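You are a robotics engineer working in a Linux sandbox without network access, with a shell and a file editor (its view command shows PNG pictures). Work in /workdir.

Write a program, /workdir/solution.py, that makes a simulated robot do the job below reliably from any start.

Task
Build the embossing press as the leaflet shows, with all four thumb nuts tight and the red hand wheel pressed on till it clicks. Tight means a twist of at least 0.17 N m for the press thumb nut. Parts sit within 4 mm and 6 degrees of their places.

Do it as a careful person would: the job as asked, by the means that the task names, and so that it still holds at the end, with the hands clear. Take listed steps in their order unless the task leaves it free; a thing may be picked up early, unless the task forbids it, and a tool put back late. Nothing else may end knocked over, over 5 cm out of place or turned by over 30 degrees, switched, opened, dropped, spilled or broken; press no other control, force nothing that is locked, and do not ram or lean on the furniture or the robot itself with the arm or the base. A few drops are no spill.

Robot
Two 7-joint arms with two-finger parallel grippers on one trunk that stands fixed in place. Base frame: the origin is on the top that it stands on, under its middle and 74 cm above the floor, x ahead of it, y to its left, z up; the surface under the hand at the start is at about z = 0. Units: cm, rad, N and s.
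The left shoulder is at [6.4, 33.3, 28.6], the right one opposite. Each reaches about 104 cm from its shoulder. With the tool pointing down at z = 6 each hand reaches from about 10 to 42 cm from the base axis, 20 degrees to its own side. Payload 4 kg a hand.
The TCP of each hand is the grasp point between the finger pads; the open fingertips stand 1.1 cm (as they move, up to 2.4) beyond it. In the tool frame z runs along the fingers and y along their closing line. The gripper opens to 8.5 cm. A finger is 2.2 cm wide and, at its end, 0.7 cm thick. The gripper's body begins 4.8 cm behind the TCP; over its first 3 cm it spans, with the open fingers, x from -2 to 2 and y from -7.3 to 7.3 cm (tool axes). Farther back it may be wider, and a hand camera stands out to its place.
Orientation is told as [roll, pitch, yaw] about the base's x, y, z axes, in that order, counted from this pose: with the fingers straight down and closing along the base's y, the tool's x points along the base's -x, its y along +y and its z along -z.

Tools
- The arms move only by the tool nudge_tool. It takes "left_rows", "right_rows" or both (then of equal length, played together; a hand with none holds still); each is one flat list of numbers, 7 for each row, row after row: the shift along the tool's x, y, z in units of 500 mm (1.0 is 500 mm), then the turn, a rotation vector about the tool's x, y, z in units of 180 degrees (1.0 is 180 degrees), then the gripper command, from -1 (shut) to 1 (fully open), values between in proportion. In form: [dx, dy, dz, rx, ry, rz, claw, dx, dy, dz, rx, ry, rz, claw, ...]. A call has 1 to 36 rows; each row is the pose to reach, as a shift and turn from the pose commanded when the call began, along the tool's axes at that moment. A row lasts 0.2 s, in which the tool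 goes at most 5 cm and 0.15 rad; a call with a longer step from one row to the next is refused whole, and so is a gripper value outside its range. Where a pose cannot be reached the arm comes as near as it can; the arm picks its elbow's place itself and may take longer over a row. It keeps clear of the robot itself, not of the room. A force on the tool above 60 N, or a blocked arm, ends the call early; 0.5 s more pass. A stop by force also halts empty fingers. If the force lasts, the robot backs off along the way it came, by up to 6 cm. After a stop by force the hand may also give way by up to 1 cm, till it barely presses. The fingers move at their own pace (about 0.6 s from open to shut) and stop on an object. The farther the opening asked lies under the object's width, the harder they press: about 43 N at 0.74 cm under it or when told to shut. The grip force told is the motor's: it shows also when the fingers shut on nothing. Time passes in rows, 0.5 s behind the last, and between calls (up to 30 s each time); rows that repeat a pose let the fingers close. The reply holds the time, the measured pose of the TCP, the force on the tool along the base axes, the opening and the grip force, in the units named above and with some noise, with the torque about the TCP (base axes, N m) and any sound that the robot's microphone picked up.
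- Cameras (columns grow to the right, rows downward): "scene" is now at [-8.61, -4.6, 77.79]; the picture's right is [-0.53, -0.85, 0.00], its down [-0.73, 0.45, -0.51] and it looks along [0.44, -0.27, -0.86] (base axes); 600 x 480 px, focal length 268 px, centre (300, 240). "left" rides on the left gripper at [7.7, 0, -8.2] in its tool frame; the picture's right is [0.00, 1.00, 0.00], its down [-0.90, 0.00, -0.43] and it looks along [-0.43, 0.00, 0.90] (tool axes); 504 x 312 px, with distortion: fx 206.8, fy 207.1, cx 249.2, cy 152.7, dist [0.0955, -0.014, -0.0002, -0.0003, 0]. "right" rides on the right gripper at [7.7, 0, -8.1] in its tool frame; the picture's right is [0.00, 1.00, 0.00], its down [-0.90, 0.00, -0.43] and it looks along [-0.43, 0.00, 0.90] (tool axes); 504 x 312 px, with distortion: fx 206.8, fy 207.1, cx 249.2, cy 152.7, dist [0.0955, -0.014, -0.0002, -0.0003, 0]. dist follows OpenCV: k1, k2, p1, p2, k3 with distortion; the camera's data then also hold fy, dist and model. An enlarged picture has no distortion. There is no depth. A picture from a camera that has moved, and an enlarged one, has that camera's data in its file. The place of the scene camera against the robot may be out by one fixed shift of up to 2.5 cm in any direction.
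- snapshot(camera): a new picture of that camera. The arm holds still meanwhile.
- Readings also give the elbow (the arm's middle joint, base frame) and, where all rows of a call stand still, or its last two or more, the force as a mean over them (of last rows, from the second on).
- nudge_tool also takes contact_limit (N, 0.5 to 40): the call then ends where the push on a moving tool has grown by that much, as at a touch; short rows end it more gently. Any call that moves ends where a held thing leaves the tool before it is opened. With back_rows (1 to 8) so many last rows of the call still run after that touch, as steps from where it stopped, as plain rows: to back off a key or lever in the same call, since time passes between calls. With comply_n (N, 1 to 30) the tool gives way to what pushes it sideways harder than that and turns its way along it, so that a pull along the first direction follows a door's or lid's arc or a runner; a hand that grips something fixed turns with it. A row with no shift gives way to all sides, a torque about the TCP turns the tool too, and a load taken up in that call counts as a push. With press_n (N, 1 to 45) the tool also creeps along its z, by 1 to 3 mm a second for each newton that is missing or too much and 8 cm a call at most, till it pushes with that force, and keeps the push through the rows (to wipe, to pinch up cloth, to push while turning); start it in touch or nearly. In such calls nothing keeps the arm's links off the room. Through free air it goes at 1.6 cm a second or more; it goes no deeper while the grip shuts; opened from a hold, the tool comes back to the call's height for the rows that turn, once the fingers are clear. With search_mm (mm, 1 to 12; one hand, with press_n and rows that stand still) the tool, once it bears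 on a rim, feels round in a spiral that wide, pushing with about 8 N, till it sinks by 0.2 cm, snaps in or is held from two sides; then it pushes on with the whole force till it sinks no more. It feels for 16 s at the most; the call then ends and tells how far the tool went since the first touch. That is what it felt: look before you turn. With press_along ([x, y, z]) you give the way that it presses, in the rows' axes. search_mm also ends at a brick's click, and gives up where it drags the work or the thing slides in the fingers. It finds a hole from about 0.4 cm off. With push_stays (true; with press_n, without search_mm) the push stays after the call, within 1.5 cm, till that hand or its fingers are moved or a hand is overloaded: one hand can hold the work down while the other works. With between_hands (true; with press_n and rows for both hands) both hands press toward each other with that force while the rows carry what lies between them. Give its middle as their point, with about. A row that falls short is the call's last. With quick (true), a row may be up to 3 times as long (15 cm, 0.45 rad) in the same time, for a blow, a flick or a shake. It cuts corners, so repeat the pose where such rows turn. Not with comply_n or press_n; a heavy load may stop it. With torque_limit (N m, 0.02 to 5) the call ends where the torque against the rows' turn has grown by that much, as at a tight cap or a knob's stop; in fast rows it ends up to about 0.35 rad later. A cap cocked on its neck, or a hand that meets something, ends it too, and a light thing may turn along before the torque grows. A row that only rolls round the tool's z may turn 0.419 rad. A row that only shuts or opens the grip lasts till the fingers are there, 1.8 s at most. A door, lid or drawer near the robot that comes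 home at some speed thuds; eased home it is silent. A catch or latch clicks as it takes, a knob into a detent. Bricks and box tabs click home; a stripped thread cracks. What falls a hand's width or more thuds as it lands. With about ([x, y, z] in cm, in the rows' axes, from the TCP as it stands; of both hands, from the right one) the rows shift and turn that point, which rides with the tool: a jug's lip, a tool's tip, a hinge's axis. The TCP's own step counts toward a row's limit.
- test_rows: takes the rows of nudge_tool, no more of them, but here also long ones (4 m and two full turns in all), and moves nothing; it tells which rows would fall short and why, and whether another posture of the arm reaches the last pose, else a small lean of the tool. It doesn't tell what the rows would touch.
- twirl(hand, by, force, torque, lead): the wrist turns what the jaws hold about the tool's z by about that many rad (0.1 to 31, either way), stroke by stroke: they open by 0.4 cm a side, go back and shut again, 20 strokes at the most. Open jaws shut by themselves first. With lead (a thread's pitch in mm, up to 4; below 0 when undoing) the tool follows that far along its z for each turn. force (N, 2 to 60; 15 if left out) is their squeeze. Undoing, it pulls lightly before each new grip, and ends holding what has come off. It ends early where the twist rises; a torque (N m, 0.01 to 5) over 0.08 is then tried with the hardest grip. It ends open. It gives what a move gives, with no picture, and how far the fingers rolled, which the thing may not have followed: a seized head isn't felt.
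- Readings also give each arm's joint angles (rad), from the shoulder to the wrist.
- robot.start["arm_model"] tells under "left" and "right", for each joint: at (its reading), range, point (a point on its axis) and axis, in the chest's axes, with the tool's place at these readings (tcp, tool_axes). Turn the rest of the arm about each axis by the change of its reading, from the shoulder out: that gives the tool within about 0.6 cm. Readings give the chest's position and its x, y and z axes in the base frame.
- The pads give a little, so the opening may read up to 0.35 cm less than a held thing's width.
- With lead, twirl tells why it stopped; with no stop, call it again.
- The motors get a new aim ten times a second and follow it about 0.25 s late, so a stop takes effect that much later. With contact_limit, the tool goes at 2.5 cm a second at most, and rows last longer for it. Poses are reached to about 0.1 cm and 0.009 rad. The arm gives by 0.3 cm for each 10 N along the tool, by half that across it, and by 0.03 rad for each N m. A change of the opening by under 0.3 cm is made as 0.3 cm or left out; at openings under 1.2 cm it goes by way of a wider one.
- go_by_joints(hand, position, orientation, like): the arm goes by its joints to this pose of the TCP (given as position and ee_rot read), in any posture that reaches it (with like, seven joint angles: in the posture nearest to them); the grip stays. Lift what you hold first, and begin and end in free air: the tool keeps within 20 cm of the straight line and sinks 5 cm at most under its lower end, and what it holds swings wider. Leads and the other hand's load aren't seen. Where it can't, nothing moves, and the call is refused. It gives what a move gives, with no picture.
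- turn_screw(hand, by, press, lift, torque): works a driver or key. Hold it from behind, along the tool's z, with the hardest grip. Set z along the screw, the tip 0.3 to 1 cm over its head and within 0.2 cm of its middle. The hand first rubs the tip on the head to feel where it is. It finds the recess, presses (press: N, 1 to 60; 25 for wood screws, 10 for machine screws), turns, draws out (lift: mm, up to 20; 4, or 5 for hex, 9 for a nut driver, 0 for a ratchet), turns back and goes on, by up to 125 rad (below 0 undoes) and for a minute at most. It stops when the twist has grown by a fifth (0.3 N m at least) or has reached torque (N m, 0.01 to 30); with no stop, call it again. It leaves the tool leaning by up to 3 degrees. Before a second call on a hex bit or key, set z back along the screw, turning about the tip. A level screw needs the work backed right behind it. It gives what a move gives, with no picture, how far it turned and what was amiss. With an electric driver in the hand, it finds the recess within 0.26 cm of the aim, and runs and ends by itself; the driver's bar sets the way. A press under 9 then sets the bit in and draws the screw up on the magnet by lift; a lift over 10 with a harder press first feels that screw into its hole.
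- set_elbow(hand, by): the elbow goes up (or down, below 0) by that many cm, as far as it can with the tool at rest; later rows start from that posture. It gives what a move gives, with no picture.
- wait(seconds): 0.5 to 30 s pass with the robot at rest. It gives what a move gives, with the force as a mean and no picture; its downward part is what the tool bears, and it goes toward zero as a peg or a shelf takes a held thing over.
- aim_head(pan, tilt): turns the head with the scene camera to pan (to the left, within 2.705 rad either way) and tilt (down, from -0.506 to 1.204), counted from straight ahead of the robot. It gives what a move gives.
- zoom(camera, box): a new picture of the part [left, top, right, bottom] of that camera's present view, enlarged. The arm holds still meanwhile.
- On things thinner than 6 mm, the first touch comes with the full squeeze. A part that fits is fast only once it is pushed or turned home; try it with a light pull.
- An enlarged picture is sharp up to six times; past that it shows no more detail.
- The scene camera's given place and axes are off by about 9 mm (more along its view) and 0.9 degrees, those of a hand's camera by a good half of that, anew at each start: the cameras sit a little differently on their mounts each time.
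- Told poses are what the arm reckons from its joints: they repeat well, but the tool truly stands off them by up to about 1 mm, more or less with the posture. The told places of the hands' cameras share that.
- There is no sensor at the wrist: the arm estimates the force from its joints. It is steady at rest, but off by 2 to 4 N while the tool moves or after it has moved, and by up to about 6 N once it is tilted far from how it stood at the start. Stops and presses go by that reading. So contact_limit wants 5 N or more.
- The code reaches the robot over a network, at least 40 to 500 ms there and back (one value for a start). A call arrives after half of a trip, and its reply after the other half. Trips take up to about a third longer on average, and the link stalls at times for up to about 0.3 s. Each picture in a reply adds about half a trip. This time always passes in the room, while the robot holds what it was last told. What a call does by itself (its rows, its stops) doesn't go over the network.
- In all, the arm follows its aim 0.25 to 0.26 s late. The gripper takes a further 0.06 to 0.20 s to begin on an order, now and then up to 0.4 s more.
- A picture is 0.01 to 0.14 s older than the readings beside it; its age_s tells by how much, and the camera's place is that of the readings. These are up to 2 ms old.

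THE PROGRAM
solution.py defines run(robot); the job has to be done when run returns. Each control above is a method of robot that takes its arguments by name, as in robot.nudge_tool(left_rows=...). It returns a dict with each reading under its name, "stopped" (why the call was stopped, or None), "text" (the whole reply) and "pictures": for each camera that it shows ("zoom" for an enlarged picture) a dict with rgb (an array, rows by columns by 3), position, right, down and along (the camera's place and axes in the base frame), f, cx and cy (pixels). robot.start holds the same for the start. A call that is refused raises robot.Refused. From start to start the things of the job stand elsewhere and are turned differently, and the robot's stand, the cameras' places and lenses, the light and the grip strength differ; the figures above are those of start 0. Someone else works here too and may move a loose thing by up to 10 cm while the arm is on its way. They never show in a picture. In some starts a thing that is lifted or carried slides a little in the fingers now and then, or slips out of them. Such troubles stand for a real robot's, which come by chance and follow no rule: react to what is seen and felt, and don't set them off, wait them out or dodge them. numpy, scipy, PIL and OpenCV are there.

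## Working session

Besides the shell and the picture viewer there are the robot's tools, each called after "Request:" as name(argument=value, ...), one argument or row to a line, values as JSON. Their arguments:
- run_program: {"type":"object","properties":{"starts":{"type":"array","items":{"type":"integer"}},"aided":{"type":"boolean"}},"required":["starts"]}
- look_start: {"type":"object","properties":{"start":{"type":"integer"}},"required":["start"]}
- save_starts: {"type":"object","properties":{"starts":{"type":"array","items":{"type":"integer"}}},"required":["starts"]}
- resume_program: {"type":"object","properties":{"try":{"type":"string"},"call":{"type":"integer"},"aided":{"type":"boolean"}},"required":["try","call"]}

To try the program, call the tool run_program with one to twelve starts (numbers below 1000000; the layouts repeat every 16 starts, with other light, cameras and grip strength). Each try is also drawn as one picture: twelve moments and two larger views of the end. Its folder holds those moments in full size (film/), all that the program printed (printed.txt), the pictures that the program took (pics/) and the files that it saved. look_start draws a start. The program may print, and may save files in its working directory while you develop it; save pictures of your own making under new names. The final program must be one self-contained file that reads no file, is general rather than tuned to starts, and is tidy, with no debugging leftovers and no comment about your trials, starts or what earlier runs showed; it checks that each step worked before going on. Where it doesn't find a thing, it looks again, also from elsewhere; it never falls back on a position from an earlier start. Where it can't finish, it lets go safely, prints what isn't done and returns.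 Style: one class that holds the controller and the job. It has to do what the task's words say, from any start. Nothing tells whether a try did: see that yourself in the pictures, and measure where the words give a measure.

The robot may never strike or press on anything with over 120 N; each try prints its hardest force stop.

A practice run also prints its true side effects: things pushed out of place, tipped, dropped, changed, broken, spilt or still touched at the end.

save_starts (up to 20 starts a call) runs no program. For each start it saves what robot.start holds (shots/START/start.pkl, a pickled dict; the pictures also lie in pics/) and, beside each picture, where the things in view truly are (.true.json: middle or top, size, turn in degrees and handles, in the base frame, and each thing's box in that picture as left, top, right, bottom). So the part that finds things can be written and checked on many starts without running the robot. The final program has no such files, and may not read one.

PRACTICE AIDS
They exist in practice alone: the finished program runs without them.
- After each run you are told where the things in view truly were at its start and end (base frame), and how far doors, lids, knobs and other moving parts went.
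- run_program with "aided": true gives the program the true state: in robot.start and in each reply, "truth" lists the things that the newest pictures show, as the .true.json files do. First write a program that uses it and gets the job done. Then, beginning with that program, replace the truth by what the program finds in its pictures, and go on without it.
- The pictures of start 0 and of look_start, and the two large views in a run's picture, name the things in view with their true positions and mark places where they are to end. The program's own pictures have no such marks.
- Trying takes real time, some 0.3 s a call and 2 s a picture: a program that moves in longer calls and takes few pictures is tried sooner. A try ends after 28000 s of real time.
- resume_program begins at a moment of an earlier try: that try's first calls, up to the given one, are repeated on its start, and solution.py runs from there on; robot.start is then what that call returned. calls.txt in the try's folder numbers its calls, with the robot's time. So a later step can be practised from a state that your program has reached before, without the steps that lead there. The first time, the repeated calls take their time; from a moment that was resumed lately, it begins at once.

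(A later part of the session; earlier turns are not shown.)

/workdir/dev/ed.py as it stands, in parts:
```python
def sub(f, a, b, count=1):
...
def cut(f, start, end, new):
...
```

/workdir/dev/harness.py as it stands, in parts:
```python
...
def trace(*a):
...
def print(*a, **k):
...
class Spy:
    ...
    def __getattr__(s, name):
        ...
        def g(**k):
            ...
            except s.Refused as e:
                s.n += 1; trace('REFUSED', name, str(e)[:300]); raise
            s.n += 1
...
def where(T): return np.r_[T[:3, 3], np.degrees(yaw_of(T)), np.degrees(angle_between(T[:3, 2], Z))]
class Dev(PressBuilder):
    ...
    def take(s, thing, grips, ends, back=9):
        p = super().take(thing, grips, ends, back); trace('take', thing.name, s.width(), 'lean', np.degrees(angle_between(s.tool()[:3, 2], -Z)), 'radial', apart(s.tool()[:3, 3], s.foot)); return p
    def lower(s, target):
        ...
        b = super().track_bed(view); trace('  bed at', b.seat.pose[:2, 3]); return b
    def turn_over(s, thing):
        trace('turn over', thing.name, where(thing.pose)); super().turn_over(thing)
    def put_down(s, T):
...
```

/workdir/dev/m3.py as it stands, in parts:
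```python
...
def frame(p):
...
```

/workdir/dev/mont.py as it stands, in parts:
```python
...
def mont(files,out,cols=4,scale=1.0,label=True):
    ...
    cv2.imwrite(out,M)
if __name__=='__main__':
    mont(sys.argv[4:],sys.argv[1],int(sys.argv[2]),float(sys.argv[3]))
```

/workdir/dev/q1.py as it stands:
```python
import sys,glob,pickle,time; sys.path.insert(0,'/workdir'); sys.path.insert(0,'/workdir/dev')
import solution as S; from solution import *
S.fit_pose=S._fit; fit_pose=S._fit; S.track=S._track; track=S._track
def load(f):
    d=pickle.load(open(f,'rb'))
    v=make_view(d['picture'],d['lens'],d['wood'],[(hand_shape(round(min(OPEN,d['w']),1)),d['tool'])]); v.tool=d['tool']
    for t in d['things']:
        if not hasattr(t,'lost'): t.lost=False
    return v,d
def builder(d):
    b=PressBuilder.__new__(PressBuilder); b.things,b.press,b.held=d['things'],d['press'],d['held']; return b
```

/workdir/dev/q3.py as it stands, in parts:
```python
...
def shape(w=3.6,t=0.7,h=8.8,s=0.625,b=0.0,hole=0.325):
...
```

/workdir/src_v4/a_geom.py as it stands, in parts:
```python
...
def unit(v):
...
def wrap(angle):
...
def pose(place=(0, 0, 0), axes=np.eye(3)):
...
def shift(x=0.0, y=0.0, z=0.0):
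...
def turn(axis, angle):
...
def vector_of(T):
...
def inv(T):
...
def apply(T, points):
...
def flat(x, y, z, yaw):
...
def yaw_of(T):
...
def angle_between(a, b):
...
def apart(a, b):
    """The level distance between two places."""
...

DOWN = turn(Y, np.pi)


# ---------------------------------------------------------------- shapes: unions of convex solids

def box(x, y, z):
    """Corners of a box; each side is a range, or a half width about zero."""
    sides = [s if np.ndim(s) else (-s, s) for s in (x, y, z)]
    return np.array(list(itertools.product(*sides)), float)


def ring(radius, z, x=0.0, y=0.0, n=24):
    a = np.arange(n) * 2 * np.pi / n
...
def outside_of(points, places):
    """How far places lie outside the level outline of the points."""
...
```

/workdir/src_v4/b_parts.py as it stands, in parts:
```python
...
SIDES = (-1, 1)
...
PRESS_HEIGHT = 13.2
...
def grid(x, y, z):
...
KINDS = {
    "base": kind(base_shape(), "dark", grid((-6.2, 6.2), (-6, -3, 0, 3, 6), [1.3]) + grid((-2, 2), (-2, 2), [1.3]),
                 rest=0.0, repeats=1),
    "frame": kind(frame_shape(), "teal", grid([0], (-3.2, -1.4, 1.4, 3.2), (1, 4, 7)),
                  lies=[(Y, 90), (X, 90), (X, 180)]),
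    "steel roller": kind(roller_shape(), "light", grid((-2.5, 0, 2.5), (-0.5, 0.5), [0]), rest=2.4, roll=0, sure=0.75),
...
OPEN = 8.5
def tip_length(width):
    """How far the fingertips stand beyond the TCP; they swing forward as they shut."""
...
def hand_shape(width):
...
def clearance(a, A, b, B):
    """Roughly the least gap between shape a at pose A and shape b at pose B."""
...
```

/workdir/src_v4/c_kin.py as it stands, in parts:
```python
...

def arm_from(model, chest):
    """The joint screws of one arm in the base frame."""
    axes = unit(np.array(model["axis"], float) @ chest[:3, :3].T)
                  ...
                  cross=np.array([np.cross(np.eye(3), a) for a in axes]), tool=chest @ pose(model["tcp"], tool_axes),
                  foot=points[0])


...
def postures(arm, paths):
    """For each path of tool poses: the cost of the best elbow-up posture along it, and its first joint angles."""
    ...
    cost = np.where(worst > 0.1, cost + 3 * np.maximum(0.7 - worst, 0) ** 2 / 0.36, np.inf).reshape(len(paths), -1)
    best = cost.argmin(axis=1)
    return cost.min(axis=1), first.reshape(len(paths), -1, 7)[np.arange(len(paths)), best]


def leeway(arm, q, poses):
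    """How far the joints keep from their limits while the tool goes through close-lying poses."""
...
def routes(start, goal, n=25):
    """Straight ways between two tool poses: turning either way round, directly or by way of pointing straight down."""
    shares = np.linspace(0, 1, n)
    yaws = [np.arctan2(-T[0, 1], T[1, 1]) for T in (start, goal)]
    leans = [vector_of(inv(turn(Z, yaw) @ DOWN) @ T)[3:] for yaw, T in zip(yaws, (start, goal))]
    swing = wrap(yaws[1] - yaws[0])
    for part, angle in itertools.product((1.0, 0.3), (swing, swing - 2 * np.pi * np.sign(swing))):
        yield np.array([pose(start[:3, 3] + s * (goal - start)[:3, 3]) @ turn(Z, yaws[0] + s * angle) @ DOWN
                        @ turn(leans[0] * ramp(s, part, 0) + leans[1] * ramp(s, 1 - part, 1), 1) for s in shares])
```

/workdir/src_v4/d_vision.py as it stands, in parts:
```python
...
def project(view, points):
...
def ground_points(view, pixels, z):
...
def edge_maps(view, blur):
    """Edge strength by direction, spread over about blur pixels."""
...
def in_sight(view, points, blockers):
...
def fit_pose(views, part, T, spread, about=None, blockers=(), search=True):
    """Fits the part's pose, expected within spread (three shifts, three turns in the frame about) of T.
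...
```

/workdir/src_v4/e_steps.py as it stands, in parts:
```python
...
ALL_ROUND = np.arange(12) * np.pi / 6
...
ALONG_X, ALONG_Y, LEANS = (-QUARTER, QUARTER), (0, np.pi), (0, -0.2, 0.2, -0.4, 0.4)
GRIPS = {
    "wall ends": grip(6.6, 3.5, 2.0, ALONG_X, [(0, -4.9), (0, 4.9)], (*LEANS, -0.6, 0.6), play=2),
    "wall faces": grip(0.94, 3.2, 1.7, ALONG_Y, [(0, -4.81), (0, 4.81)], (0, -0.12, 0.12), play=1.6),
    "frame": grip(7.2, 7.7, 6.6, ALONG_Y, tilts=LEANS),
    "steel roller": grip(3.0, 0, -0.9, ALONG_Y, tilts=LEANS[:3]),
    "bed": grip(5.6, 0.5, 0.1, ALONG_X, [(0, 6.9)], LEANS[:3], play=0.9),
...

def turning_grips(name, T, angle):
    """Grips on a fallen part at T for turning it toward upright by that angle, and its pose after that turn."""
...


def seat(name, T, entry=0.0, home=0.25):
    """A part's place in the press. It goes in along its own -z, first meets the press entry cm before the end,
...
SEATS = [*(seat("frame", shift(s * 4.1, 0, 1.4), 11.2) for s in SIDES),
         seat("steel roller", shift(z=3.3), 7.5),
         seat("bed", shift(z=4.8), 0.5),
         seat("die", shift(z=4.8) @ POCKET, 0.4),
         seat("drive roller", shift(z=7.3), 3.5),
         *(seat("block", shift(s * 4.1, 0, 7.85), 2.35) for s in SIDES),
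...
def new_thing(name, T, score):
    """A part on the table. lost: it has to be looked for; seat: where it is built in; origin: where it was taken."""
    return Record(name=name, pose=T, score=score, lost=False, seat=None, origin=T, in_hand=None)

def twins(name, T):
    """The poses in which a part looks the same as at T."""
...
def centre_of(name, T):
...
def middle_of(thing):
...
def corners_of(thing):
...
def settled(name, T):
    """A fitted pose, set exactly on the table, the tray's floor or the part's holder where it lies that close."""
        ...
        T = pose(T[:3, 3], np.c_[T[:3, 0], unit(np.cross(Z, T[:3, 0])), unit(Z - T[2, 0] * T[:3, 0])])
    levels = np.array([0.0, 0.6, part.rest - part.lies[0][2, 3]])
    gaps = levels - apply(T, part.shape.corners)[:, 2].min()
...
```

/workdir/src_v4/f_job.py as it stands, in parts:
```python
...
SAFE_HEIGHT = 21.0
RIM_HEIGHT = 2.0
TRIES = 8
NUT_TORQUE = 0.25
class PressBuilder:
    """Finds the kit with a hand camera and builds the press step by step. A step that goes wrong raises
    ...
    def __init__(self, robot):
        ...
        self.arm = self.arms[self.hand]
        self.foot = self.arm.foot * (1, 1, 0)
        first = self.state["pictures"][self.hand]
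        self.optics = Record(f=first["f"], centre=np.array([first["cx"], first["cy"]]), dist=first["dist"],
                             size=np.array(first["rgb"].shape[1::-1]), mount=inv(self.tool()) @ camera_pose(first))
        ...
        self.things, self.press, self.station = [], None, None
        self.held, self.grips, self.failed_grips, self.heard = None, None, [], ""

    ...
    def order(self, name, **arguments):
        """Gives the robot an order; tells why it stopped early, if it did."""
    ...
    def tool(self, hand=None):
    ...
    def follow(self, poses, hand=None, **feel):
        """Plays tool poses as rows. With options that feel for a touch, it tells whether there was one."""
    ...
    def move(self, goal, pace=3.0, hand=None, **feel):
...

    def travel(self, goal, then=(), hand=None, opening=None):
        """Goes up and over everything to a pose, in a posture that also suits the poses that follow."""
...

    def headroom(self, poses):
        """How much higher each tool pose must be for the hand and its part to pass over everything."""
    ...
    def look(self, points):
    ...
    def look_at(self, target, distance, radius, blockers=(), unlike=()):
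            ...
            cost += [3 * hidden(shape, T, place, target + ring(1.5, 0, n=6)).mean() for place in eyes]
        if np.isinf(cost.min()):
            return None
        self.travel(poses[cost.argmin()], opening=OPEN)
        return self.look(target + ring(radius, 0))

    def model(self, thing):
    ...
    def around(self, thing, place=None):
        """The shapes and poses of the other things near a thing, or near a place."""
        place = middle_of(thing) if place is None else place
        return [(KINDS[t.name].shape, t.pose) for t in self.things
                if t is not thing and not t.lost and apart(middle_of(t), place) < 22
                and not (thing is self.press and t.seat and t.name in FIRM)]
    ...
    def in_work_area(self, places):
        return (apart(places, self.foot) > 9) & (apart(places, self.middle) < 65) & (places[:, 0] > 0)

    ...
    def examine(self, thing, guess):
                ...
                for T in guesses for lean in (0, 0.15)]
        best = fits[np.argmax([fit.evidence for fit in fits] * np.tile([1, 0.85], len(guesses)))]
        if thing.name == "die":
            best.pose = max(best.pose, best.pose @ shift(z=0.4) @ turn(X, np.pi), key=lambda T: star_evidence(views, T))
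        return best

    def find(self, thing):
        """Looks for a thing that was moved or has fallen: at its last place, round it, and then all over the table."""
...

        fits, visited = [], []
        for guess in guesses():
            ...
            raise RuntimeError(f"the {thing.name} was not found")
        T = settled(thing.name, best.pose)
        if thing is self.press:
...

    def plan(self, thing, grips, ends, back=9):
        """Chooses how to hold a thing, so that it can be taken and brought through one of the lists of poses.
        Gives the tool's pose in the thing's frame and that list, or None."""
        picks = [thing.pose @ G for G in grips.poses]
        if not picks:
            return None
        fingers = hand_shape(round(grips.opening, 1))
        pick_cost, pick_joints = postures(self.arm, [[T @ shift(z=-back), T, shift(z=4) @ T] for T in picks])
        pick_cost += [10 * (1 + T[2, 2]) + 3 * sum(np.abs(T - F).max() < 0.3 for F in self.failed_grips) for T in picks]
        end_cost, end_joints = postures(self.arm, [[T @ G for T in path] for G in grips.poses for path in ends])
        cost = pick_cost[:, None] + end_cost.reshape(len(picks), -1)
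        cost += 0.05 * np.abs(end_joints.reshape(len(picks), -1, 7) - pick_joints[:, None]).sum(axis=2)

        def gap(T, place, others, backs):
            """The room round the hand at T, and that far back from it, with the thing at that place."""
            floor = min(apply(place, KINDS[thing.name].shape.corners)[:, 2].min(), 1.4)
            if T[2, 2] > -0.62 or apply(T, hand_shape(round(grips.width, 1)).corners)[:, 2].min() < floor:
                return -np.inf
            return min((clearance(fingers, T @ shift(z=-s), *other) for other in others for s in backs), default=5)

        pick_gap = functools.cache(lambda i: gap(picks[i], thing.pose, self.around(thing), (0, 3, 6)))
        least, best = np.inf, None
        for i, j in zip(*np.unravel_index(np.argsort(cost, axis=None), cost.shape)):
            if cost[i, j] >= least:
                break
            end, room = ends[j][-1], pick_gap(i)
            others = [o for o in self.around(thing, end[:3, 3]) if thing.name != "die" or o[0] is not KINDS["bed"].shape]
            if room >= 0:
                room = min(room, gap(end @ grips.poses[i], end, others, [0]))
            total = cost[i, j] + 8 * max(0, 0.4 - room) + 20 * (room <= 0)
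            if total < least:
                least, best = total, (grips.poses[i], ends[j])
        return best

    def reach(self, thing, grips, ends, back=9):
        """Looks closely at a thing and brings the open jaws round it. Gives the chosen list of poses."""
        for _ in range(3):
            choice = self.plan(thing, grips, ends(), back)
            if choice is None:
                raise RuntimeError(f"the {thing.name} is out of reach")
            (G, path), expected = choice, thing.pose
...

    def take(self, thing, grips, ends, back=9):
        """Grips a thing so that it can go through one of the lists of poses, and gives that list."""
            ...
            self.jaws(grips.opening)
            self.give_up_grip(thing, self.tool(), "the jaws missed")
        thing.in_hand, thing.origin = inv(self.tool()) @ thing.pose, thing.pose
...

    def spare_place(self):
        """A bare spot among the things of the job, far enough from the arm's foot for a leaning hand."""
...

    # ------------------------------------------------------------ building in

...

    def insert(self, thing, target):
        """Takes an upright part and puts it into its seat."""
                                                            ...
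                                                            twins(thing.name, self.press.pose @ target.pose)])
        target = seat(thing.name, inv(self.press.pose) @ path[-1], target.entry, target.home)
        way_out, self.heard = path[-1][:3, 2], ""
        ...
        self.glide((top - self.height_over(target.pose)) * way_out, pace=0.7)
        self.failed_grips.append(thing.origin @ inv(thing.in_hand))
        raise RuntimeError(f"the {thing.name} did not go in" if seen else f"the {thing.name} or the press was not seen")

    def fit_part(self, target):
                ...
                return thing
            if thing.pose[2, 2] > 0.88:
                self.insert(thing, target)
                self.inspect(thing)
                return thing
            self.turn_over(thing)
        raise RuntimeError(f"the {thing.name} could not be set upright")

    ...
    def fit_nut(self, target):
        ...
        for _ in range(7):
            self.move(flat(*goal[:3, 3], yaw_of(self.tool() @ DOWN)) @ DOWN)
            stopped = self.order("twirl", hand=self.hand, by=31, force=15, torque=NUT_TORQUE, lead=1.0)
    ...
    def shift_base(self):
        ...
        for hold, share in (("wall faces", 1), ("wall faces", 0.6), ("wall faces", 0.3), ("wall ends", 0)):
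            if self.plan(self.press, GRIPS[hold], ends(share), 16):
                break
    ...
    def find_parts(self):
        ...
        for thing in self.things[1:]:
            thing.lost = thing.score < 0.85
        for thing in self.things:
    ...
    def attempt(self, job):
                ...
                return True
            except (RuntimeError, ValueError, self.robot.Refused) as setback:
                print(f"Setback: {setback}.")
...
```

```bash
cd /workdir && cat > dev/q12.py <<'EOF'
from q1 import *
np.set_printoptions(precision=2,suppress=True,linewidth=200)
for run in ('020_start57','020_start59','020_start56','023_start69','023_start68','023_start71'):
    for f in sorted(glob.glob(f'/workdir/runs/{run}/state_*.pkl'))[::-1]:
        d=pickle.load(open(f,'rb'))
        if d['_step']==17: last=d
        elif d['_step']<17: break
    b=PressBuilder.__new__(PressBuilder); b.__dict__.update(last)
    w=next(t for t in b.things if t.name=='wheel'); target=SEATS[-1]; top=3.25
    G,path=b.plan(w,GRIPS['wheel'],[[T@shift(z=top),T] for T in twins('wheel',b.press.pose@target.pose)])
    pick=w.pose@G; end=path[0]@G
    c,q=postures(b.arm,[[shift(z=1.5)@pick],[end]])
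    print(run,b.hand,'foot',b.foot,'wheel',w.pose[:3,3],'press',where(b.press.pose)); print('  pick dir',pick[:3,2],'x',pick[:3,0],q[0],c[0]); print('  end dir',end[:3,2],'x',end[:3,0],q[1],c[1])
    for poses in routes(shift(z=1.5)@pick,end):
        poses[1:-1,2,3]=18
        print('    leeway',round(leeway(b.arm,q[0],poses),2),end='')
    print()
print(b.arm.limits.T)
EOF
cd dev && python3 q12.py
```

```text
020_start57 right foot [  5.98 -33.03   0.  ] wheel [ 29.85 -11.59   0.6 ] press [  35.67  -38.93    0.   -102.6     0.  ]
  pick dir [-0.35  0.61 -0.71] x [-0.35  0.61  0.71] [-0.51  1.04 -0.8   2.15 -0.08  0.5   2.06] 0.24
  end dir [ 0.15  0.69 -0.71] x [-0.15 -0.69 -0.71] [-1.04  0.79  0.    1.87 -0.55  1.17 -0.35] 0.0
    leeway -2.26    leeway 0.1    leeway -2.26    leeway 0.21
020_start59 right foot [  5.99 -33.     0.  ] wheel [ 27.98 -10.11   0.6 ] press [ 35.6  -37.12   0.   -98.26   0.  ]
  pick dir [-0.35  0.61 -0.71] x [-0.35  0.61  0.71] [-0.47  1.03 -0.8   2.21 -0.13  0.42  2.08] 0.24
  end dir [ 0.1   0.7  -0.71] x [-0.1  -0.7  -0.71] [-0.98  0.79  0.    1.87 -0.54  1.18 -0.34] 0.0
    leeway -2.27    leeway 0.08    leeway -2.26    leeway 0.18
020_start56 right foot [  5.99 -33.     0.  ] wheel [ 32.41 -11.36   0.6 ] press [  35.36  -39.63    0.   -103.12    0.  ]
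  pick dir [-0.35  0.61 -0.71] x [-0.35  0.61  0.71] [-0.49  1.04 -0.8   2.07 -0.07  0.57  2.04] 0.24
  end dir [ 0.16  0.69 -0.71] x [-0.16 -0.69 -0.71] [-1.06  0.79  0.    1.86 -0.54  1.18 -0.35] 0.0
    leeway -2.26    leeway 0.14    leeway -2.26    leeway 0.26
023_start69 right foot [  6. -33.   0.] wheel [26.85 -9.48  0.6 ] press [  34.5   -42.71    0.   -108.66    0.  ]
  pick dir [-0.35  0.61 -0.71] x [-0.35  0.61  0.71] [-0.45  1.03 -0.8   2.25 -0.16  0.38  2.1 ] 0.24
  end dir [ 0.23  0.67 -0.71] x [-0.23 -0.67 -0.71] [-1.16  0.8   0.    1.86 -0.54  1.18 -0.35] 0.0
    leeway -2.27    leeway 0.03    leeway -2.26    leeway 0.14
023_start68 left foot [ 5.98 33.01  0.  ] wheel [64.45 45.78  0.6 ] press [43.83 25.06  0.   82.65  0.  ]
  pick dir [ 0.35 -0.61 -0.71] x [ 0.35 -0.61  0.71] [-0.61  1.04  0.    1.37 -0.94  1.06  2.28] 0.0
  end dir [-0.09 -0.7  -0.71] x [ 0.09  0.7  -0.71] [-0.54  0.85  0.    1.71 -0.63  1.22 -0.48] 0.0
    leeway 0.59    leeway -2.75    leeway 0.65    leeway -2.75
023_start71 right foot [  5.98 -33.01   0.  ] wheel [31.62 -8.3   0.6 ] press [  35.44  -39.08    0.   -102.03    0.  ]
  pick dir [-0.35  0.61 -0.71] x [-0.35  0.61  0.71] [-0.41  1.04 -0.8   2.09 -0.12  0.5   2.04] 0.24
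  end dir [ 0.15  0.69 -0.71] x [-0.15 -0.69 -0.71] [-1.04  0.79  0.    1.86 -0.54  1.18 -0.35] 0.0
    leeway -2.26    leeway 0.14    leeway -2.26    leeway 0.26
[[-3.05 -2.2  -3.05  0.03 -3.05 -2.04 -3.05]
 [ 3.05  2.2   3.05  2.53  3.05  2.04  3.05]]
```

```bash
cd /workdir && cat > dev/p1.py <<'EOF'
from ed import *
# ---- geometry
sub(A, '''DOWN = turn(Y, np.pi)
''', '''DOWN = turn(Y, np.pi)


def heading(T):
    """The turn about z of a tool pose, told by its closing line."""
    return np.arctan2(-T[0, 1], T[1, 1])


def hanging(T):
    """The tool pose at the same place and heading, with the fingers straight down."""
    return flat(*T[:3, 3], heading(T)) @ DOWN
''')
# ---- kinematics
sub(C, '''def arm_from(model, chest):
    """The joint screws of one arm in the base frame."""''', '''HAND_POINTS = np.array([[0, 0, 0, 1], [0, 0, -10, 1], [0, 0, -20, 1], [0, 0, -30, 1], [9, 0, -12, 1]])


def arm_from(model, chest):
    """The joint screws of one arm in the base frame, and the places of the robot's own uprights."""''')
sub(C, '''                  foot=points[0])''', '''                  foot=points[0] * (1, 1, 0), posts=points[0] * np.array([[1, 1, 0], [1, -1, 0], [0, 0, 0]]))''')
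sub(C, '''    best = cost.argmin(axis=1)
    return cost.min(axis=1), first''', '''    best = cost.argmin(axis=1)
    near = apart((HAND_POINTS @ paths.swapaxes(2, 3))[..., None, :], arm.posts).min(axis=(1, 2, 3))
    cost = cost.min(axis=1) + np.where(near > 10.5, 0.5 * np.maximum(14 - near, 0), np.inf)
    return cost, first''')
sub(C, '''    yaws = [np.arctan2(-T[0, 1], T[1, 1]) for T in (start, goal)]
    leans = [vector_of(inv(turn(Z, yaw) @ DOWN) @ T)[3:] for yaw, T in zip(yaws, (start, goal))]
    swing = wrap(yaws[1] - yaws[0])''', '''    leans = [vector_of(inv(hanging(T)) @ T)[3:] for T in (start, goal)]
    swing = wrap(heading(goal) - heading(start))''')
sub(C, '''        yield np.array([pose(start[:3, 3] + s * (goal - start)[:3, 3]) @ turn(Z, yaws[0] + s * angle) @ DOWN''',
       '''        yield np.array([flat(*start[:3, 3] + s * (goal - start)[:3, 3], heading(start) + s * angle) @ DOWN''')
# ---- steps
cut(E, 'def turning_grips(', 'def seat(', '''
# Other ways to hold a part that has fallen or lies hemmed in: the closing axis, the width, where the pads can sit.
ROLLER_PINCHES = [(Y, 3.0, grid((-2, 0, 2), [0], [0])), (X, 6.46, [(0, 0, 1.85)])]
PINCHES = {
    "frame": [(X, 1.37, grid([0], (-2.2, 2.2), (2, 4.4, 6.8))), (Y, 7.2, grid([0], [0], (1.5, 4.4, 7.3)))],
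    "steel roller": ROLLER_PINCHES,
    "bed": [(X, 5.6, grid([0], (-5, 0, 5), [0.5])), (Z, 1.0, grid([0], (-2, 4), [0.5]))],
    "die": [(axis, width, [(0, 0, 0.2)]) for axis, width in ((X, 4.8), (Y, 3.2), (Z, 0.44))],
    "drive roller": ROLLER_PINCHES,
    "block": [(axis, width, [(0, 0, 1.3)]) for axis, width in ((X, 2.1), (Y, 2.2), (Z, 2.2))],
    "top plate": [(Y, 7.4, grid((-3, 0, 3), [0], [0.4])), (X, 0.98, [(0, 0, 2.3)]), (Y, 4.64, [(0, 0, 2.3)]),
                  (Z, 0.8, grid((-3.5, 3.5), (-2, 2), [0.4]))],
    "nut": [(axis, width, [(0, 0, 0.9)]) for axis, width in ((X, 2.3), (Y, 2.3))] + [(Z, 1.4, [(0, 0, 0.7)])],
    "wheel": [(axis, width, [(0, 0, 1.25)]) for axis, width in ((X, 5.1), (Y, 5.1), (Z, 2.2))],
}


def spare_grips(name, T):
    """Grips on a part that lies anyhow at T, each with the pose (on the origin) into which it can turn the part."""
    corners = KINDS[name].shape.corners
    for line, width, centres in PINCHES[name]:
        axis = T[:3, :3] @ line
        fallen = np.arctan2(np.cross(T[:3, 2], Z) @ axis, T[2, 2]) * (line is not Z)
        down = unit(axis[2] * axis - Z)
        for angle in {0.0, np.clip(fallen, -1.7, 1.7)} if abs(axis[2]) < 0.5 else ():
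            turned = turn(axis, angle) @ T
            turned = shift(*-centre_of(name, turned)[:2], -apply(turned, corners)[:, 2].min()) @ turned
            lifted = shift(z=-apply(T, corners)[:, 2].min()) @ T
            downs, poses = np.array([down, turn(axis, -angle)[:3, :3] @ down]), []
            for centre, tilt, side in itertools.product(centres, (0, -0.1, 0.1) if angle else LEANS, SIDES):
                fingers = turn(axis, tilt - angle / 2)[:3, :3] @ down
                axes = np.c_[np.cross(side * axis, fingers), side * axis, fingers]
                depths = [min(apply(P, centre)[2] - width / 2 * abs(axis[2]) - 0.1, 1.2) for P in (lifted, turned)]
                tip = np.linalg.lstsq(downs, depths - 1.1 * np.abs(downs @ axes[:, 0]), rcond=0.05)[0]
                poses.append(inv(T) @ pose(apply(T, centre) + tip - fingers * tip_length(width), axes))
            yield Record(width=width, opening=min(OPEN, width + 1.2), poses=poses), turned


def likeness(a, b):
    """How much two grips at tool poses a and b are bound to meet the same trouble."""
    gap = apart(a[:3, 3], b[:3, 3])
    return (gap < 4 and abs(a[:3, 1] @ b[:3, 1]) > 0.9) * (3 + 2 * (gap < 1.2) + 2 * (np.abs(a - b).max() < 0.15))


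''')
sub(E, '''    """A part on the table. lost: it has to be looked for; seat: where it is built in; origin: where it was taken."""
    return Record(name=name, pose=T, score=score, lost=False, seat=None, origin=T, in_hand=None)''',
'''    """A part on the table. lost: it has to be looked for; seat: where it is built in; origin: where it was taken;
    tried: the tool poses from which it has been approached."""
    return Record(name=name, pose=T, score=score, lost=False, seat=None, origin=T, in_hand=None, tried=[])''')
sub(E, '''    levels = np.array([0.0, 0.6,''', '''    elif part.roll == 2:
        T = T @ turn(Z, np.arctan2(T[2, 1], T[2, 0]))
    levels = np.array([0.0, 0.6,''')
# ---- job
sub(F, 'TRIES = 8', 'TRIES = 12')
sub(F, '''        self.foot = self.arm.foot * (1, 1, 0)
''', '''        self.foot = self.arm.foot
        self.middle[0] = max(self.middle[0], self.foot[0] + 22)
''')
sub(F, '''self.held, self.grips, self.failed_grips, self.heard = None, None, [], ""''', '''self.held, self.grips, self.heard = None, None, ""''')
cut(F, '    def travel(', '    def headroom(', '''    def approach(self, goal, pace=3.0, hand=None):
        """Moves among the things on the table, ready to stop at a touch."""
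        if self.move(goal, pace, hand, contact_limit=14):
            raise RuntimeError("the hand met something")

    def swing(self, hand, goal, joints):
        """Goes to a pose by the joints; tells whether the arm found a way."""
        try:
            stopped = self.order("go_by_joints", hand=hand, position=goal[:3, 3].tolist(), like=joints.tolist(),
                                 orientation=Rotation.from_matrix((goal @ DOWN)[:3, :3]).as_euler("xyz").tolist())
        except self.robot.Refused:
            return False
        if stopped:
            raise RuntimeError(stopped)
        return True

    def travel(self, goal, then=(), hand=None, opening=None):
        """Goes up and over everything to a pose, in a posture that also suits the poses that follow."""
        hand = hand or self.hand
        arm, height = self.arms[hand], SAFE_HEIGHT
        if self.held:
            load = apply(self.held.in_hand, KINDS[self.held.name].shape.corners)
            height += max(0, np.linalg.norm(load, axis=1).max() - 4)
        above = shift(z=max(0, height - goal[2, 3])) @ goal
        cost, joints = postures(arm, [[above, goal, *then]])
        if np.isinf(cost[0]):
            raise RuntimeError("a pose is out of reach")
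        self.rise(height, hand)
        if not self.swing(hand, above, joints[0]):
            for T in (hanging(self.tool(hand)), hanging(above), above):
                if not self.swing(hand, T, joints[0] if T is above else postures(arm, [[T]])[1][0]):
                    self.move(T, hand=hand)
        if np.linalg.norm((self.tool(hand) - above)[:3, 3]) > 1.5:
            raise RuntimeError("the arm did not arrive")
        if opening is not None:
            self.opening[hand] = opening
        (self.move if goal[2, 3] > SAFE_HEIGHT - 3 else self.approach)(goal, hand=hand)

''')
sub(F, '''        if np.isinf(cost.min()):
            return None
        self.travel(poses[cost.argmin()], opening=OPEN)
        return self.look(target + ring(radius, 0))
''', '''        while np.isfinite(cost.min()):
            try:
                self.travel(poses[cost.argmin()], opening=OPEN)
            except RuntimeError:
                cost[apart(eyes, eyes[cost.argmin()]) < 12] = np.inf
            else:
                return self.look(target + ring(radius, 0))
        return None
''')
sub(F, '''        return (apart(places, self.foot) > 9) & (apart(places, self.middle) < 65) & (places[:, 0] > 0)''',
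'''        clear = apart(places[:, None], self.arm.posts).min(axis=1, initial=np.inf) > 9
        return clear & (apart(places, self.middle) < 65) & (places[:, 0] > 0)''')
sub(F, '''        best = fits[np.argmax([fit.evidence for fit in fits] * np.tile([1, 0.85], len(guesses)))]
''', '''        best = fits[np.argmax([fit.evidence for fit in fits] * np.tile([1, 0.85], len(guesses)))]
        for _ in range(3):
            if best.trust < 0.9:
                fit = fit_pose(views, part, best.pose, (0.6, 0.6, 0.8, 0.2, 0.2, 0.15), blockers=blockers)
                best = fit if fit.trust > best.trust + 0.03 else best
''')
cut(F, '''        fits, visited = [], []''', '''        T = settled(thing.name, best.pose)''', '''        def merit(fit):
            place = centre_of(thing.name, fit.pose)
            return (fit.trust - 0.005 * max(0, apart(place, middle_of(thing)) - 15)
                    - 0.03 * sum(apart(place, T[:3, 3]) < 3 for T in thing.tried[1:]))

        fits, visited = [], []
        for guess in guesses():
            if sum(np.linalg.norm(centre_of(thing.name, guess) - place) < 2 for place in visited) < 2:
                visited.append(centre_of(thing.name, guess))
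                fits += filter(None, [self.examine(thing, guess)])
                if fits and merit(fits[-1]) > 0.84:
                    break
        best = max(fits, key=merit, default=None)
        if best is None or best.trust < 0.66:
            raise RuntimeError(f"the {thing.name} was not found")
''')
cut(F, '    def plan(', '    def take(', '''    def plan(self, thing, grips, ends, back=9):
        """Chooses how to hold a thing, so that it can be taken and brought through one of the lists of poses.
        Gives the tool's pose in the thing's frame, that list, the cost, and how much is in the way of taking it."""
        picks = [thing.pose @ G for G in grips.poses]
        tried = [sum(likeness(T, F) for F in thing.tried) for T in picks]
        pick_cost, pick_joints = postures(self.arm, [[T @ shift(z=-back), T, shift(z=4) @ T] for T in picks])
        pick_cost += [10 * (1 + T[2, 2]) + setbacks for T, setbacks in zip(picks, tried)]
        end_cost, end_joints = postures(self.arm, [[T @ G for T in path] for G in grips.poses for path in ends])
        cost = pick_cost[:, None] + end_cost.reshape(len(picks), -1)
        cost += 0.05 * np.abs(end_joints.reshape(len(picks), -1, 7) - pick_joints[:, None]).sum(axis=2)

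        def crowding(T, place, others, backs):
            """A cost for the lack of room round the hand at T, and that far back, with the thing at that place."""
            floor = min(apply(place, KINDS[thing.name].shape.corners)[:, 2].min(), 1.4)
            if T[2, 2] > -0.62 or apply(T, hand_shape(round(grips.width, 1)).corners)[:, 2].min() < floor:
                return np.inf
            room = min((clearance(hand_shape(OPEN if s == back else round(grips.opening, 1)), T @ shift(z=-s), *other)
                        for other in others for s in backs), default=5)
            return 8 * max(0, 0.4 - room) + 20 * (room <= 0)

        at_pick = functools.cache(lambda i: crowding(picks[i], thing.pose, self.around(thing), (0, 3, 6, back)))
        best = Record(cost=np.inf, hindrance=np.inf)
        for i, j in zip(*np.unravel_index(np.argsort(cost, axis=None), cost.shape)):
            if cost[i, j] >= best.cost:
                break
            end, total = ends[j][-1], cost[i, j] + at_pick(i)
            if total < best.cost:
                others = [(shape, T) for shape, T in self.around(thing, end[:3, 3])
                          if thing.name != "die" or shape is not KINDS["bed"].shape]
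                total += crowding(end @ grips.poses[i], end, others, [0])
            if total < best.cost:
                best = Record(hold=grips.poses[i], path=ends[j], cost=total, hindrance=at_pick(i) + tried[i])
        return best

    def reach(self, thing, grips, ends, back=9):
        """Looks closely at a thing and brings the open jaws round it. Gives the chosen list of poses."""
        for _ in range(3):
            choice, expected = self.plan(thing, grips, ends(), back), thing.pose
            if np.isinf(choice.cost):
                thing.lost = True
                raise RuntimeError(f"the {thing.name} is out of reach")
            thing.tried.append(expected @ choice.hold)
            self.travel(thing.tried[-1] @ shift(z=-back), thing.tried[-1:], opening=OPEN)
            self.recheck(thing)
            change = vector_of(inv(expected) @ thing.pose)
            if np.linalg.norm(change[:3]) < 1.0 and np.linalg.norm(change[3:]) < 0.2:
                break
        goal = thing.pose @ choice.hold
        self.opening[self.hand] = grips.opening
        self.approach(goal @ shift(z=3.5 - back), pace=2)
        if not self.move(goal, pace=0.5, contact_limit=8):
            self.settle(goal)
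        elif (inv(goal) @ self.tool())[2, 3] > -0.3:
            self.glide(0.05 * Z)
        else:
            self.give_up_grip(thing, "the fingers met something on the way to")
        return choice.path

    def give_up_grip(self, thing, why):
        thing.lost = True
        self.move(self.tool() @ shift(z=-6), pace=1.5)
        raise RuntimeError(f"{why} the {thing.name}")

''')
sub(F, '''self.give_up_grip(thing, self.tool(), "the jaws missed")''', '''self.give_up_grip(thing, "the jaws missed")''')
cut(F, '    def spare_place(', '    # ------------------------------------------------------------ building in', '''    def spare_places(self, thing):
        """A few bare spots for a thing among the others, as far as may be from the press and the arm's foot."""
        press, corners = self.press.pose[:3, 3], KINDS[thing.name].shape.corners
        view = self.look_at(press, 45, 40)
        pixels = np.argwhere(edge_maps(view, 0).max(axis=0) > 0.15)[:, ::-1]
        outline = np.vstack([corners_of(t) for t in self.things] + [self.arm.posts])
        places = np.array(grid(np.arange(-40, 41.0), np.arange(-40, 41.0), [0.6])) + press
        places = places[(outside_of(outline, places) == 0) & in_sight(view, places, [])]
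        clutter = np.vstack([ground_points(view, pixels, 0.6), *(apply(T, shape.points) for shape, T in self.around(None))])
        room = KDTree(clutter[:, :2]).query(places[:, :2])[0] - np.linalg.norm(np.ptp(corners, axis=0)) / 2
        cost = (0.3 * np.maximum(28 - apart(places, self.foot), 0) + 0.2 * np.maximum(apart(places, self.foot) - 45, 0)
                + 0.5 * np.maximum(18 - apart(places, press), 0) - np.minimum(room, 3) - 4 * np.minimum(room, 0.5))
        for _ in range(3):
            yield pose(places[cost.argmin()]), cost.min()
            cost[apart(places, places[cost.argmin()]) < 8] = np.inf

    def set_aside(self, thing):
        """Brings a part that cannot be built in as it lies to a bare spot, turning it toward upright on the way."""
        options = []
        for (place, cost), (grips, turned) in itertools.product(self.spare_places(thing), spare_grips(thing.name, thing.pose)):
            ends = [[shift(z=4) @ T, T] for T in (place @ turn(Z, yaw) @ turned for yaw in ALL_ROUND)
                    if abs(T[:3, 2] @ unit(T[:3, 3] - self.foot)) < 0.55]
            options.append((cost + self.plan(thing, grips, ends).cost + 7 * angle_between(turned[:3, 2], Z), grips, ends))
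        cost, grips, ends = min(options, key=lambda option: option[0])
        self.put_down(self.take(thing, grips, lambda: ends)[-1])

''')
sub(F, '''        place = middle_of(thing) if place is None else place
        return [(KINDS[t.name].shape, t.pose) for t in self.things
                if t is not thing and not t.lost and apart(middle_of(t), place) < 22''', '''        place = middle_of(thing) if place is None else place
        return [(KINDS[t.name].shape, t.pose) for t in self.things
                if t is not thing and not t.lost and apart(middle_of(t), place) < 22''')
sub(F, '''        clutter = np.vstack([ground_points(view, pixels, 0.6), *(apply(T, shape.points) for shape, T in self.around(None))])
''', '''        clutter = np.vstack([apply(t.pose, KINDS[t.name].shape.points) for t in self.things]
                            + [ground_points(view, pixels, 0.6)])
''')
cut(F, '    def insert(', '''        target = seat(thing.name, inv(self.press.pose)''', '''    def ways_in(self, target):
        """For each way round that a part fits its seat: its pose where the way in begins, and in the seat."""
        top = target.entry + 1.5
        if target.name != "wheel":
            top = max(top, PRESS_HEIGHT + 0.6 - target.pose[2, 3] - KINDS[target.name].shape.corners[:, 2].min())
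        return [[T @ shift(z=top), T] for T in twins(target.name, self.press.pose @ target.pose)]

    def insert(self, thing, target):
        """Takes an upright part and puts it into its seat."""
        path = self.take(thing, GRIPS[thing.name], lambda: self.ways_in(target))
        top = (inv(path[1]) @ path[0])[2, 3]
''')
sub(F, '''        self.failed_grips.append(thing.origin @ inv(thing.in_hand))
''', '')
sub(F, '''            if thing.pose[2, 2] > 0.88:
''', '''            if thing.pose[2, 2] > 0.88 and self.plan(thing, GRIPS[thing.name], self.ways_in(target)).hindrance < 9:
''')
sub(F, '''            self.turn_over(thing)
        raise RuntimeError(f"the {thing.name} could not be set upright")''', '''            self.set_aside(thing)
        raise RuntimeError(f"the {thing.name} could not be laid ready")''')
sub(F, '''            if self.plan(self.press, GRIPS[hold], ends(share), 16):''', '''            if np.isfinite(self.plan(self.press, GRIPS[hold], ends(share), 16).cost):''')
sub(F, '''thing.lost = thing.score < 0.85''', '''thing.lost = thing.score < 0.9''')
sub(F, '''            self.move(flat(*goal[:3, 3], yaw_of(self.tool() @ DOWN)) @ DOWN)''', '''            self.move(flat(*goal[:3, 3], heading(self.tool())) @ DOWN)''')
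sub(F, '''            except (RuntimeError, ValueError, self.robot.Refused) as setback:''', '''            except Exception as setback:''')
# ---- harness
sub(H, '''    def turn_over(s, thing):
        trace('turn over', thing.name, where(thing.pose)); super().turn_over(thing)''', '''    def set_aside(s, thing):
        trace('set aside', thing.name, where(thing.pose)); super().set_aside(thing)
    def spare_places(s, thing):
        out = list(super().spare_places(thing)); trace('  spare', *[np.r_[T[:2, 3], c] for T, c in out]); return out
    def plan(s, thing, grips, ends, back=9):
        p = super().plan(thing, grips, ends, back)
        if p.hindrance > 0 and (np.isfinite(p.cost) or len(ends) < 3): trace('  plan', thing.name, grips.width, 'cost', p.cost, 'hindrance', p.hindrance)
        return p''')
sub(H, '''trace('take', thing.name, s.width(),''', '''trace('take', thing.name, s.width(), f'({grips.width})',''')
sub(H, '''s.n += 1; trace('REFUSED', name, str(e)[:300]); raise''', '''s.n += 1; trace('REFUSED', name, str(e)[:300], np.array(k.get('like', [])), np.array(k.get('position', []))); raise''')
EOF
PYTHONPATH=dev python3 dev/p1.py && ./mk.sh "keep=True" && grep -n "self.foot\b" src/f_job.py | wc -l; grep -n "arm.foot" src/c_kin.py
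```

```text
10
57:    wrist = goals[:, 0, :3, 3] - 31 * goals[:, 0, :3, 2] - arm.foot
59:    now = points[:, 5] - arm.foot
```

```bash
cd /workdir && cat > dev/q13.py <<'EOF'
from q1 import *
from mont import mont
np.set_printoptions(precision=2,suppress=True,linewidth=200)
def restore(f):
    d=pickle.load(open(f,'rb')); b=PressBuilder.__new__(PressBuilder); b.__dict__.update(d)
    for t in b.things: t.tried=getattr(t,'tried',[])
    for a in b.arms.values():
        if not hasattr(a,'posts'): a.posts=a.foot*np.array([[1,1,0],[1,-1,0],[0,0,0]])
    return b
def widest(run,n):
    fs=[f for f in sorted(glob.glob(f'/workdir/runs/{run}/view_*.pkl')) if int(f[-8:-4])<=n]
    return load(fs[-1])[0]
if __name__=='__main__':
  ims=[]
  for run,st,name,T,vn in (('023_start74',158,'frame',flat(27.18,-56.96,0,0),178),('023_start74',259,'frame',None,222),('023_start72',398,'drive roller',None,26),('023_start73',295,'drive roller',None,26)):
    b=restore(f'/workdir/runs/{run}/state_{st:04d}.pkl')
    t=[t for t in b.things if t.name==name and not t.seat][-1]
    if T is not None: t.pose=load(f'/workdir/runs/{run}/view_{vn:04d}.pkl')[1]['things'][b.things.index(t) if 0 else [id(x) for x in b.things].index(id(t))].pose
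    t.lost=False
    v=widest(run,vn); b.look_at=lambda *a,**k:v
    t0=time.time(); places=list(b.spare_places(t)); print(run,name,where(t.pose),[(P[:2,3],round(c,1)) for P,c in places])
    target=next(s for s in SEATS if s.name==name)
    if t.pose[2,2]>0.88: p=b.plan(t,GRIPS[name],b.ways_in(target)); print('  standard',p.cost,p.hindrance)
    for grips,turned in spare_grips(name,t.pose):
        for place,cost in places:
            ends=[[shift(z=4)@T,T] for T in (place@turn(Z,yaw)@turned for yaw in ALL_ROUND) if abs(T[:3,2]@unit(T[:3,3]-b.foot))<0.55]
            p=b.plan(t,grips,ends); print('  ',grips.width,len(grips.poses),round(np.degrees(angle_between(turned[:3,2],Z))),place[:2,3],round(p.cost,1),round(p.hindrance,1),round(time.time()-t0,1))
    im=v.rgb[...,::-1].copy()
    for k,(P,c) in enumerate(places): cv2.circle(im,tuple(project(v,P[:3,3]).astype(int)),8,(255,0,255),2); cv2.putText(im,str(k),tuple(project(v,P[:3,3]).astype(int)),0,0.5,(0,255,255),1)
    ims.append(im)
  mont(ims,'m.png',2,1.4)
EOF
cd dev && python3 q13.py
```

```text
023_start74 frame [ 27.18 -56.96   2.23 -87.41  90.  ] [(array([ 20.5 , -41.67]), np.float64(17.9)), (array([ 26.5 , -30.67]), np.float64(17.9)), (array([ 13.5 , -49.67]), np.float64(18.5))]
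   7.2 30 90 [ 20.5  -41.67] inf inf 0.2
   7.2 30 90 [ 26.5  -30.67] 2.6 0 0.7
   7.2 30 90 [ 13.5  -49.67] inf inf 0.9
   7.2 18 0 [ 20.5  -41.67] inf inf 1.1
   7.2 18 0 [ 26.5  -30.67] inf inf 1.3
   7.2 18 0 [ 13.5  -49.67] inf inf 1.5
023_start74 frame [ 33.55 -72.69   3.24 176.49  89.96] [(array([ 26.5 , -19.67]), np.float64(18.4)), (array([ 20.5 , -41.67]), np.float64(18.5)), (array([ 17.5 , -29.67]), np.float64(19.5))]
023_start72 drive roller [ 38.93 -49.28   1.5  166.76   0.  ] [(array([ 42.54, -29.47]), np.float64(15.0)), (array([ 33.54, -16.47]), np.float64(20.8)), (array([ 16.54, -28.47]), np.float64(22.0))]
  standard 23.341458474040984 23.2
   3.0 30 0 [ 42.54 -29.47] 23.2 23.2 1.5
   3.0 30 0 [ 33.54 -16.47] 23.3 23.2 2.9
   3.0 30 0 [ 16.54 -28.47] 26.2 23.2 3.5
   3.0 18 0 [ 42.54 -29.47] 23.2 23.2 4.2
   3.0 18 0 [ 33.54 -16.47] 23.3 23.2 5.3
   3.0 18 0 [ 16.54 -28.47] inf inf 5.6
   6.46 10 0 [ 42.54 -29.47] 0.0 0 5.9
   6.46 10 0 [ 33.54 -16.47] 0.1 0 6.1
   6.46 10 0 [ 16.54 -28.47] inf inf 6.2
   6.46 6 0 [ 42.54 -29.47] 0.0 0 6.3
   6.46 6 0 [ 33.54 -16.47] 0.1 0 6.4
   6.46 6 0 [ 16.54 -28.47] inf inf 6.5
023_start73 drive roller [ 35.56 -48.47   1.5  168.61   0.  ] [(array([ 39.75, -29.08]), np.float64(19.4)), (array([ 30.75, -17.08]), np.float64(20.9)), (array([ 24.75, -10.08]), np.float64(24.6))]
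  standard 23.324016229143545 23.2
   3.0 30 0 [ 39.75 -29.08] 23.2 23.2 1.3
   3.0 30 0 [ 30.75 -17.08] 23.5 23.2 2.3
   3.0 30 0 [ 24.75 -10.08] 23.5 23.2 3.2
   3.0 18 0 [ 39.75 -29.08] 23.2 23.2 3.8
   3.0 18 0 [ 30.75 -17.08] 23.4 23.2 4.3
   3.0 18 0 [ 24.75 -10.08] 23.5 23.2 5.0
   6.46 10 0 [ 39.75 -29.08] 0.0 0 5.1
   6.46 10 0 [ 30.75 -17.08] 0.3 0 5.2
   6.46 10 0 [ 24.75 -10.08] 0.3 0 5.4
   6.46 6 0 [ 39.75 -29.08] 0.0 0 5.4
   6.46 6 0 [ 30.75 -17.08] 0.2 0 5.6
   6.46 6 0 [ 24.75 -10.08] 0.2 0 5.7
```

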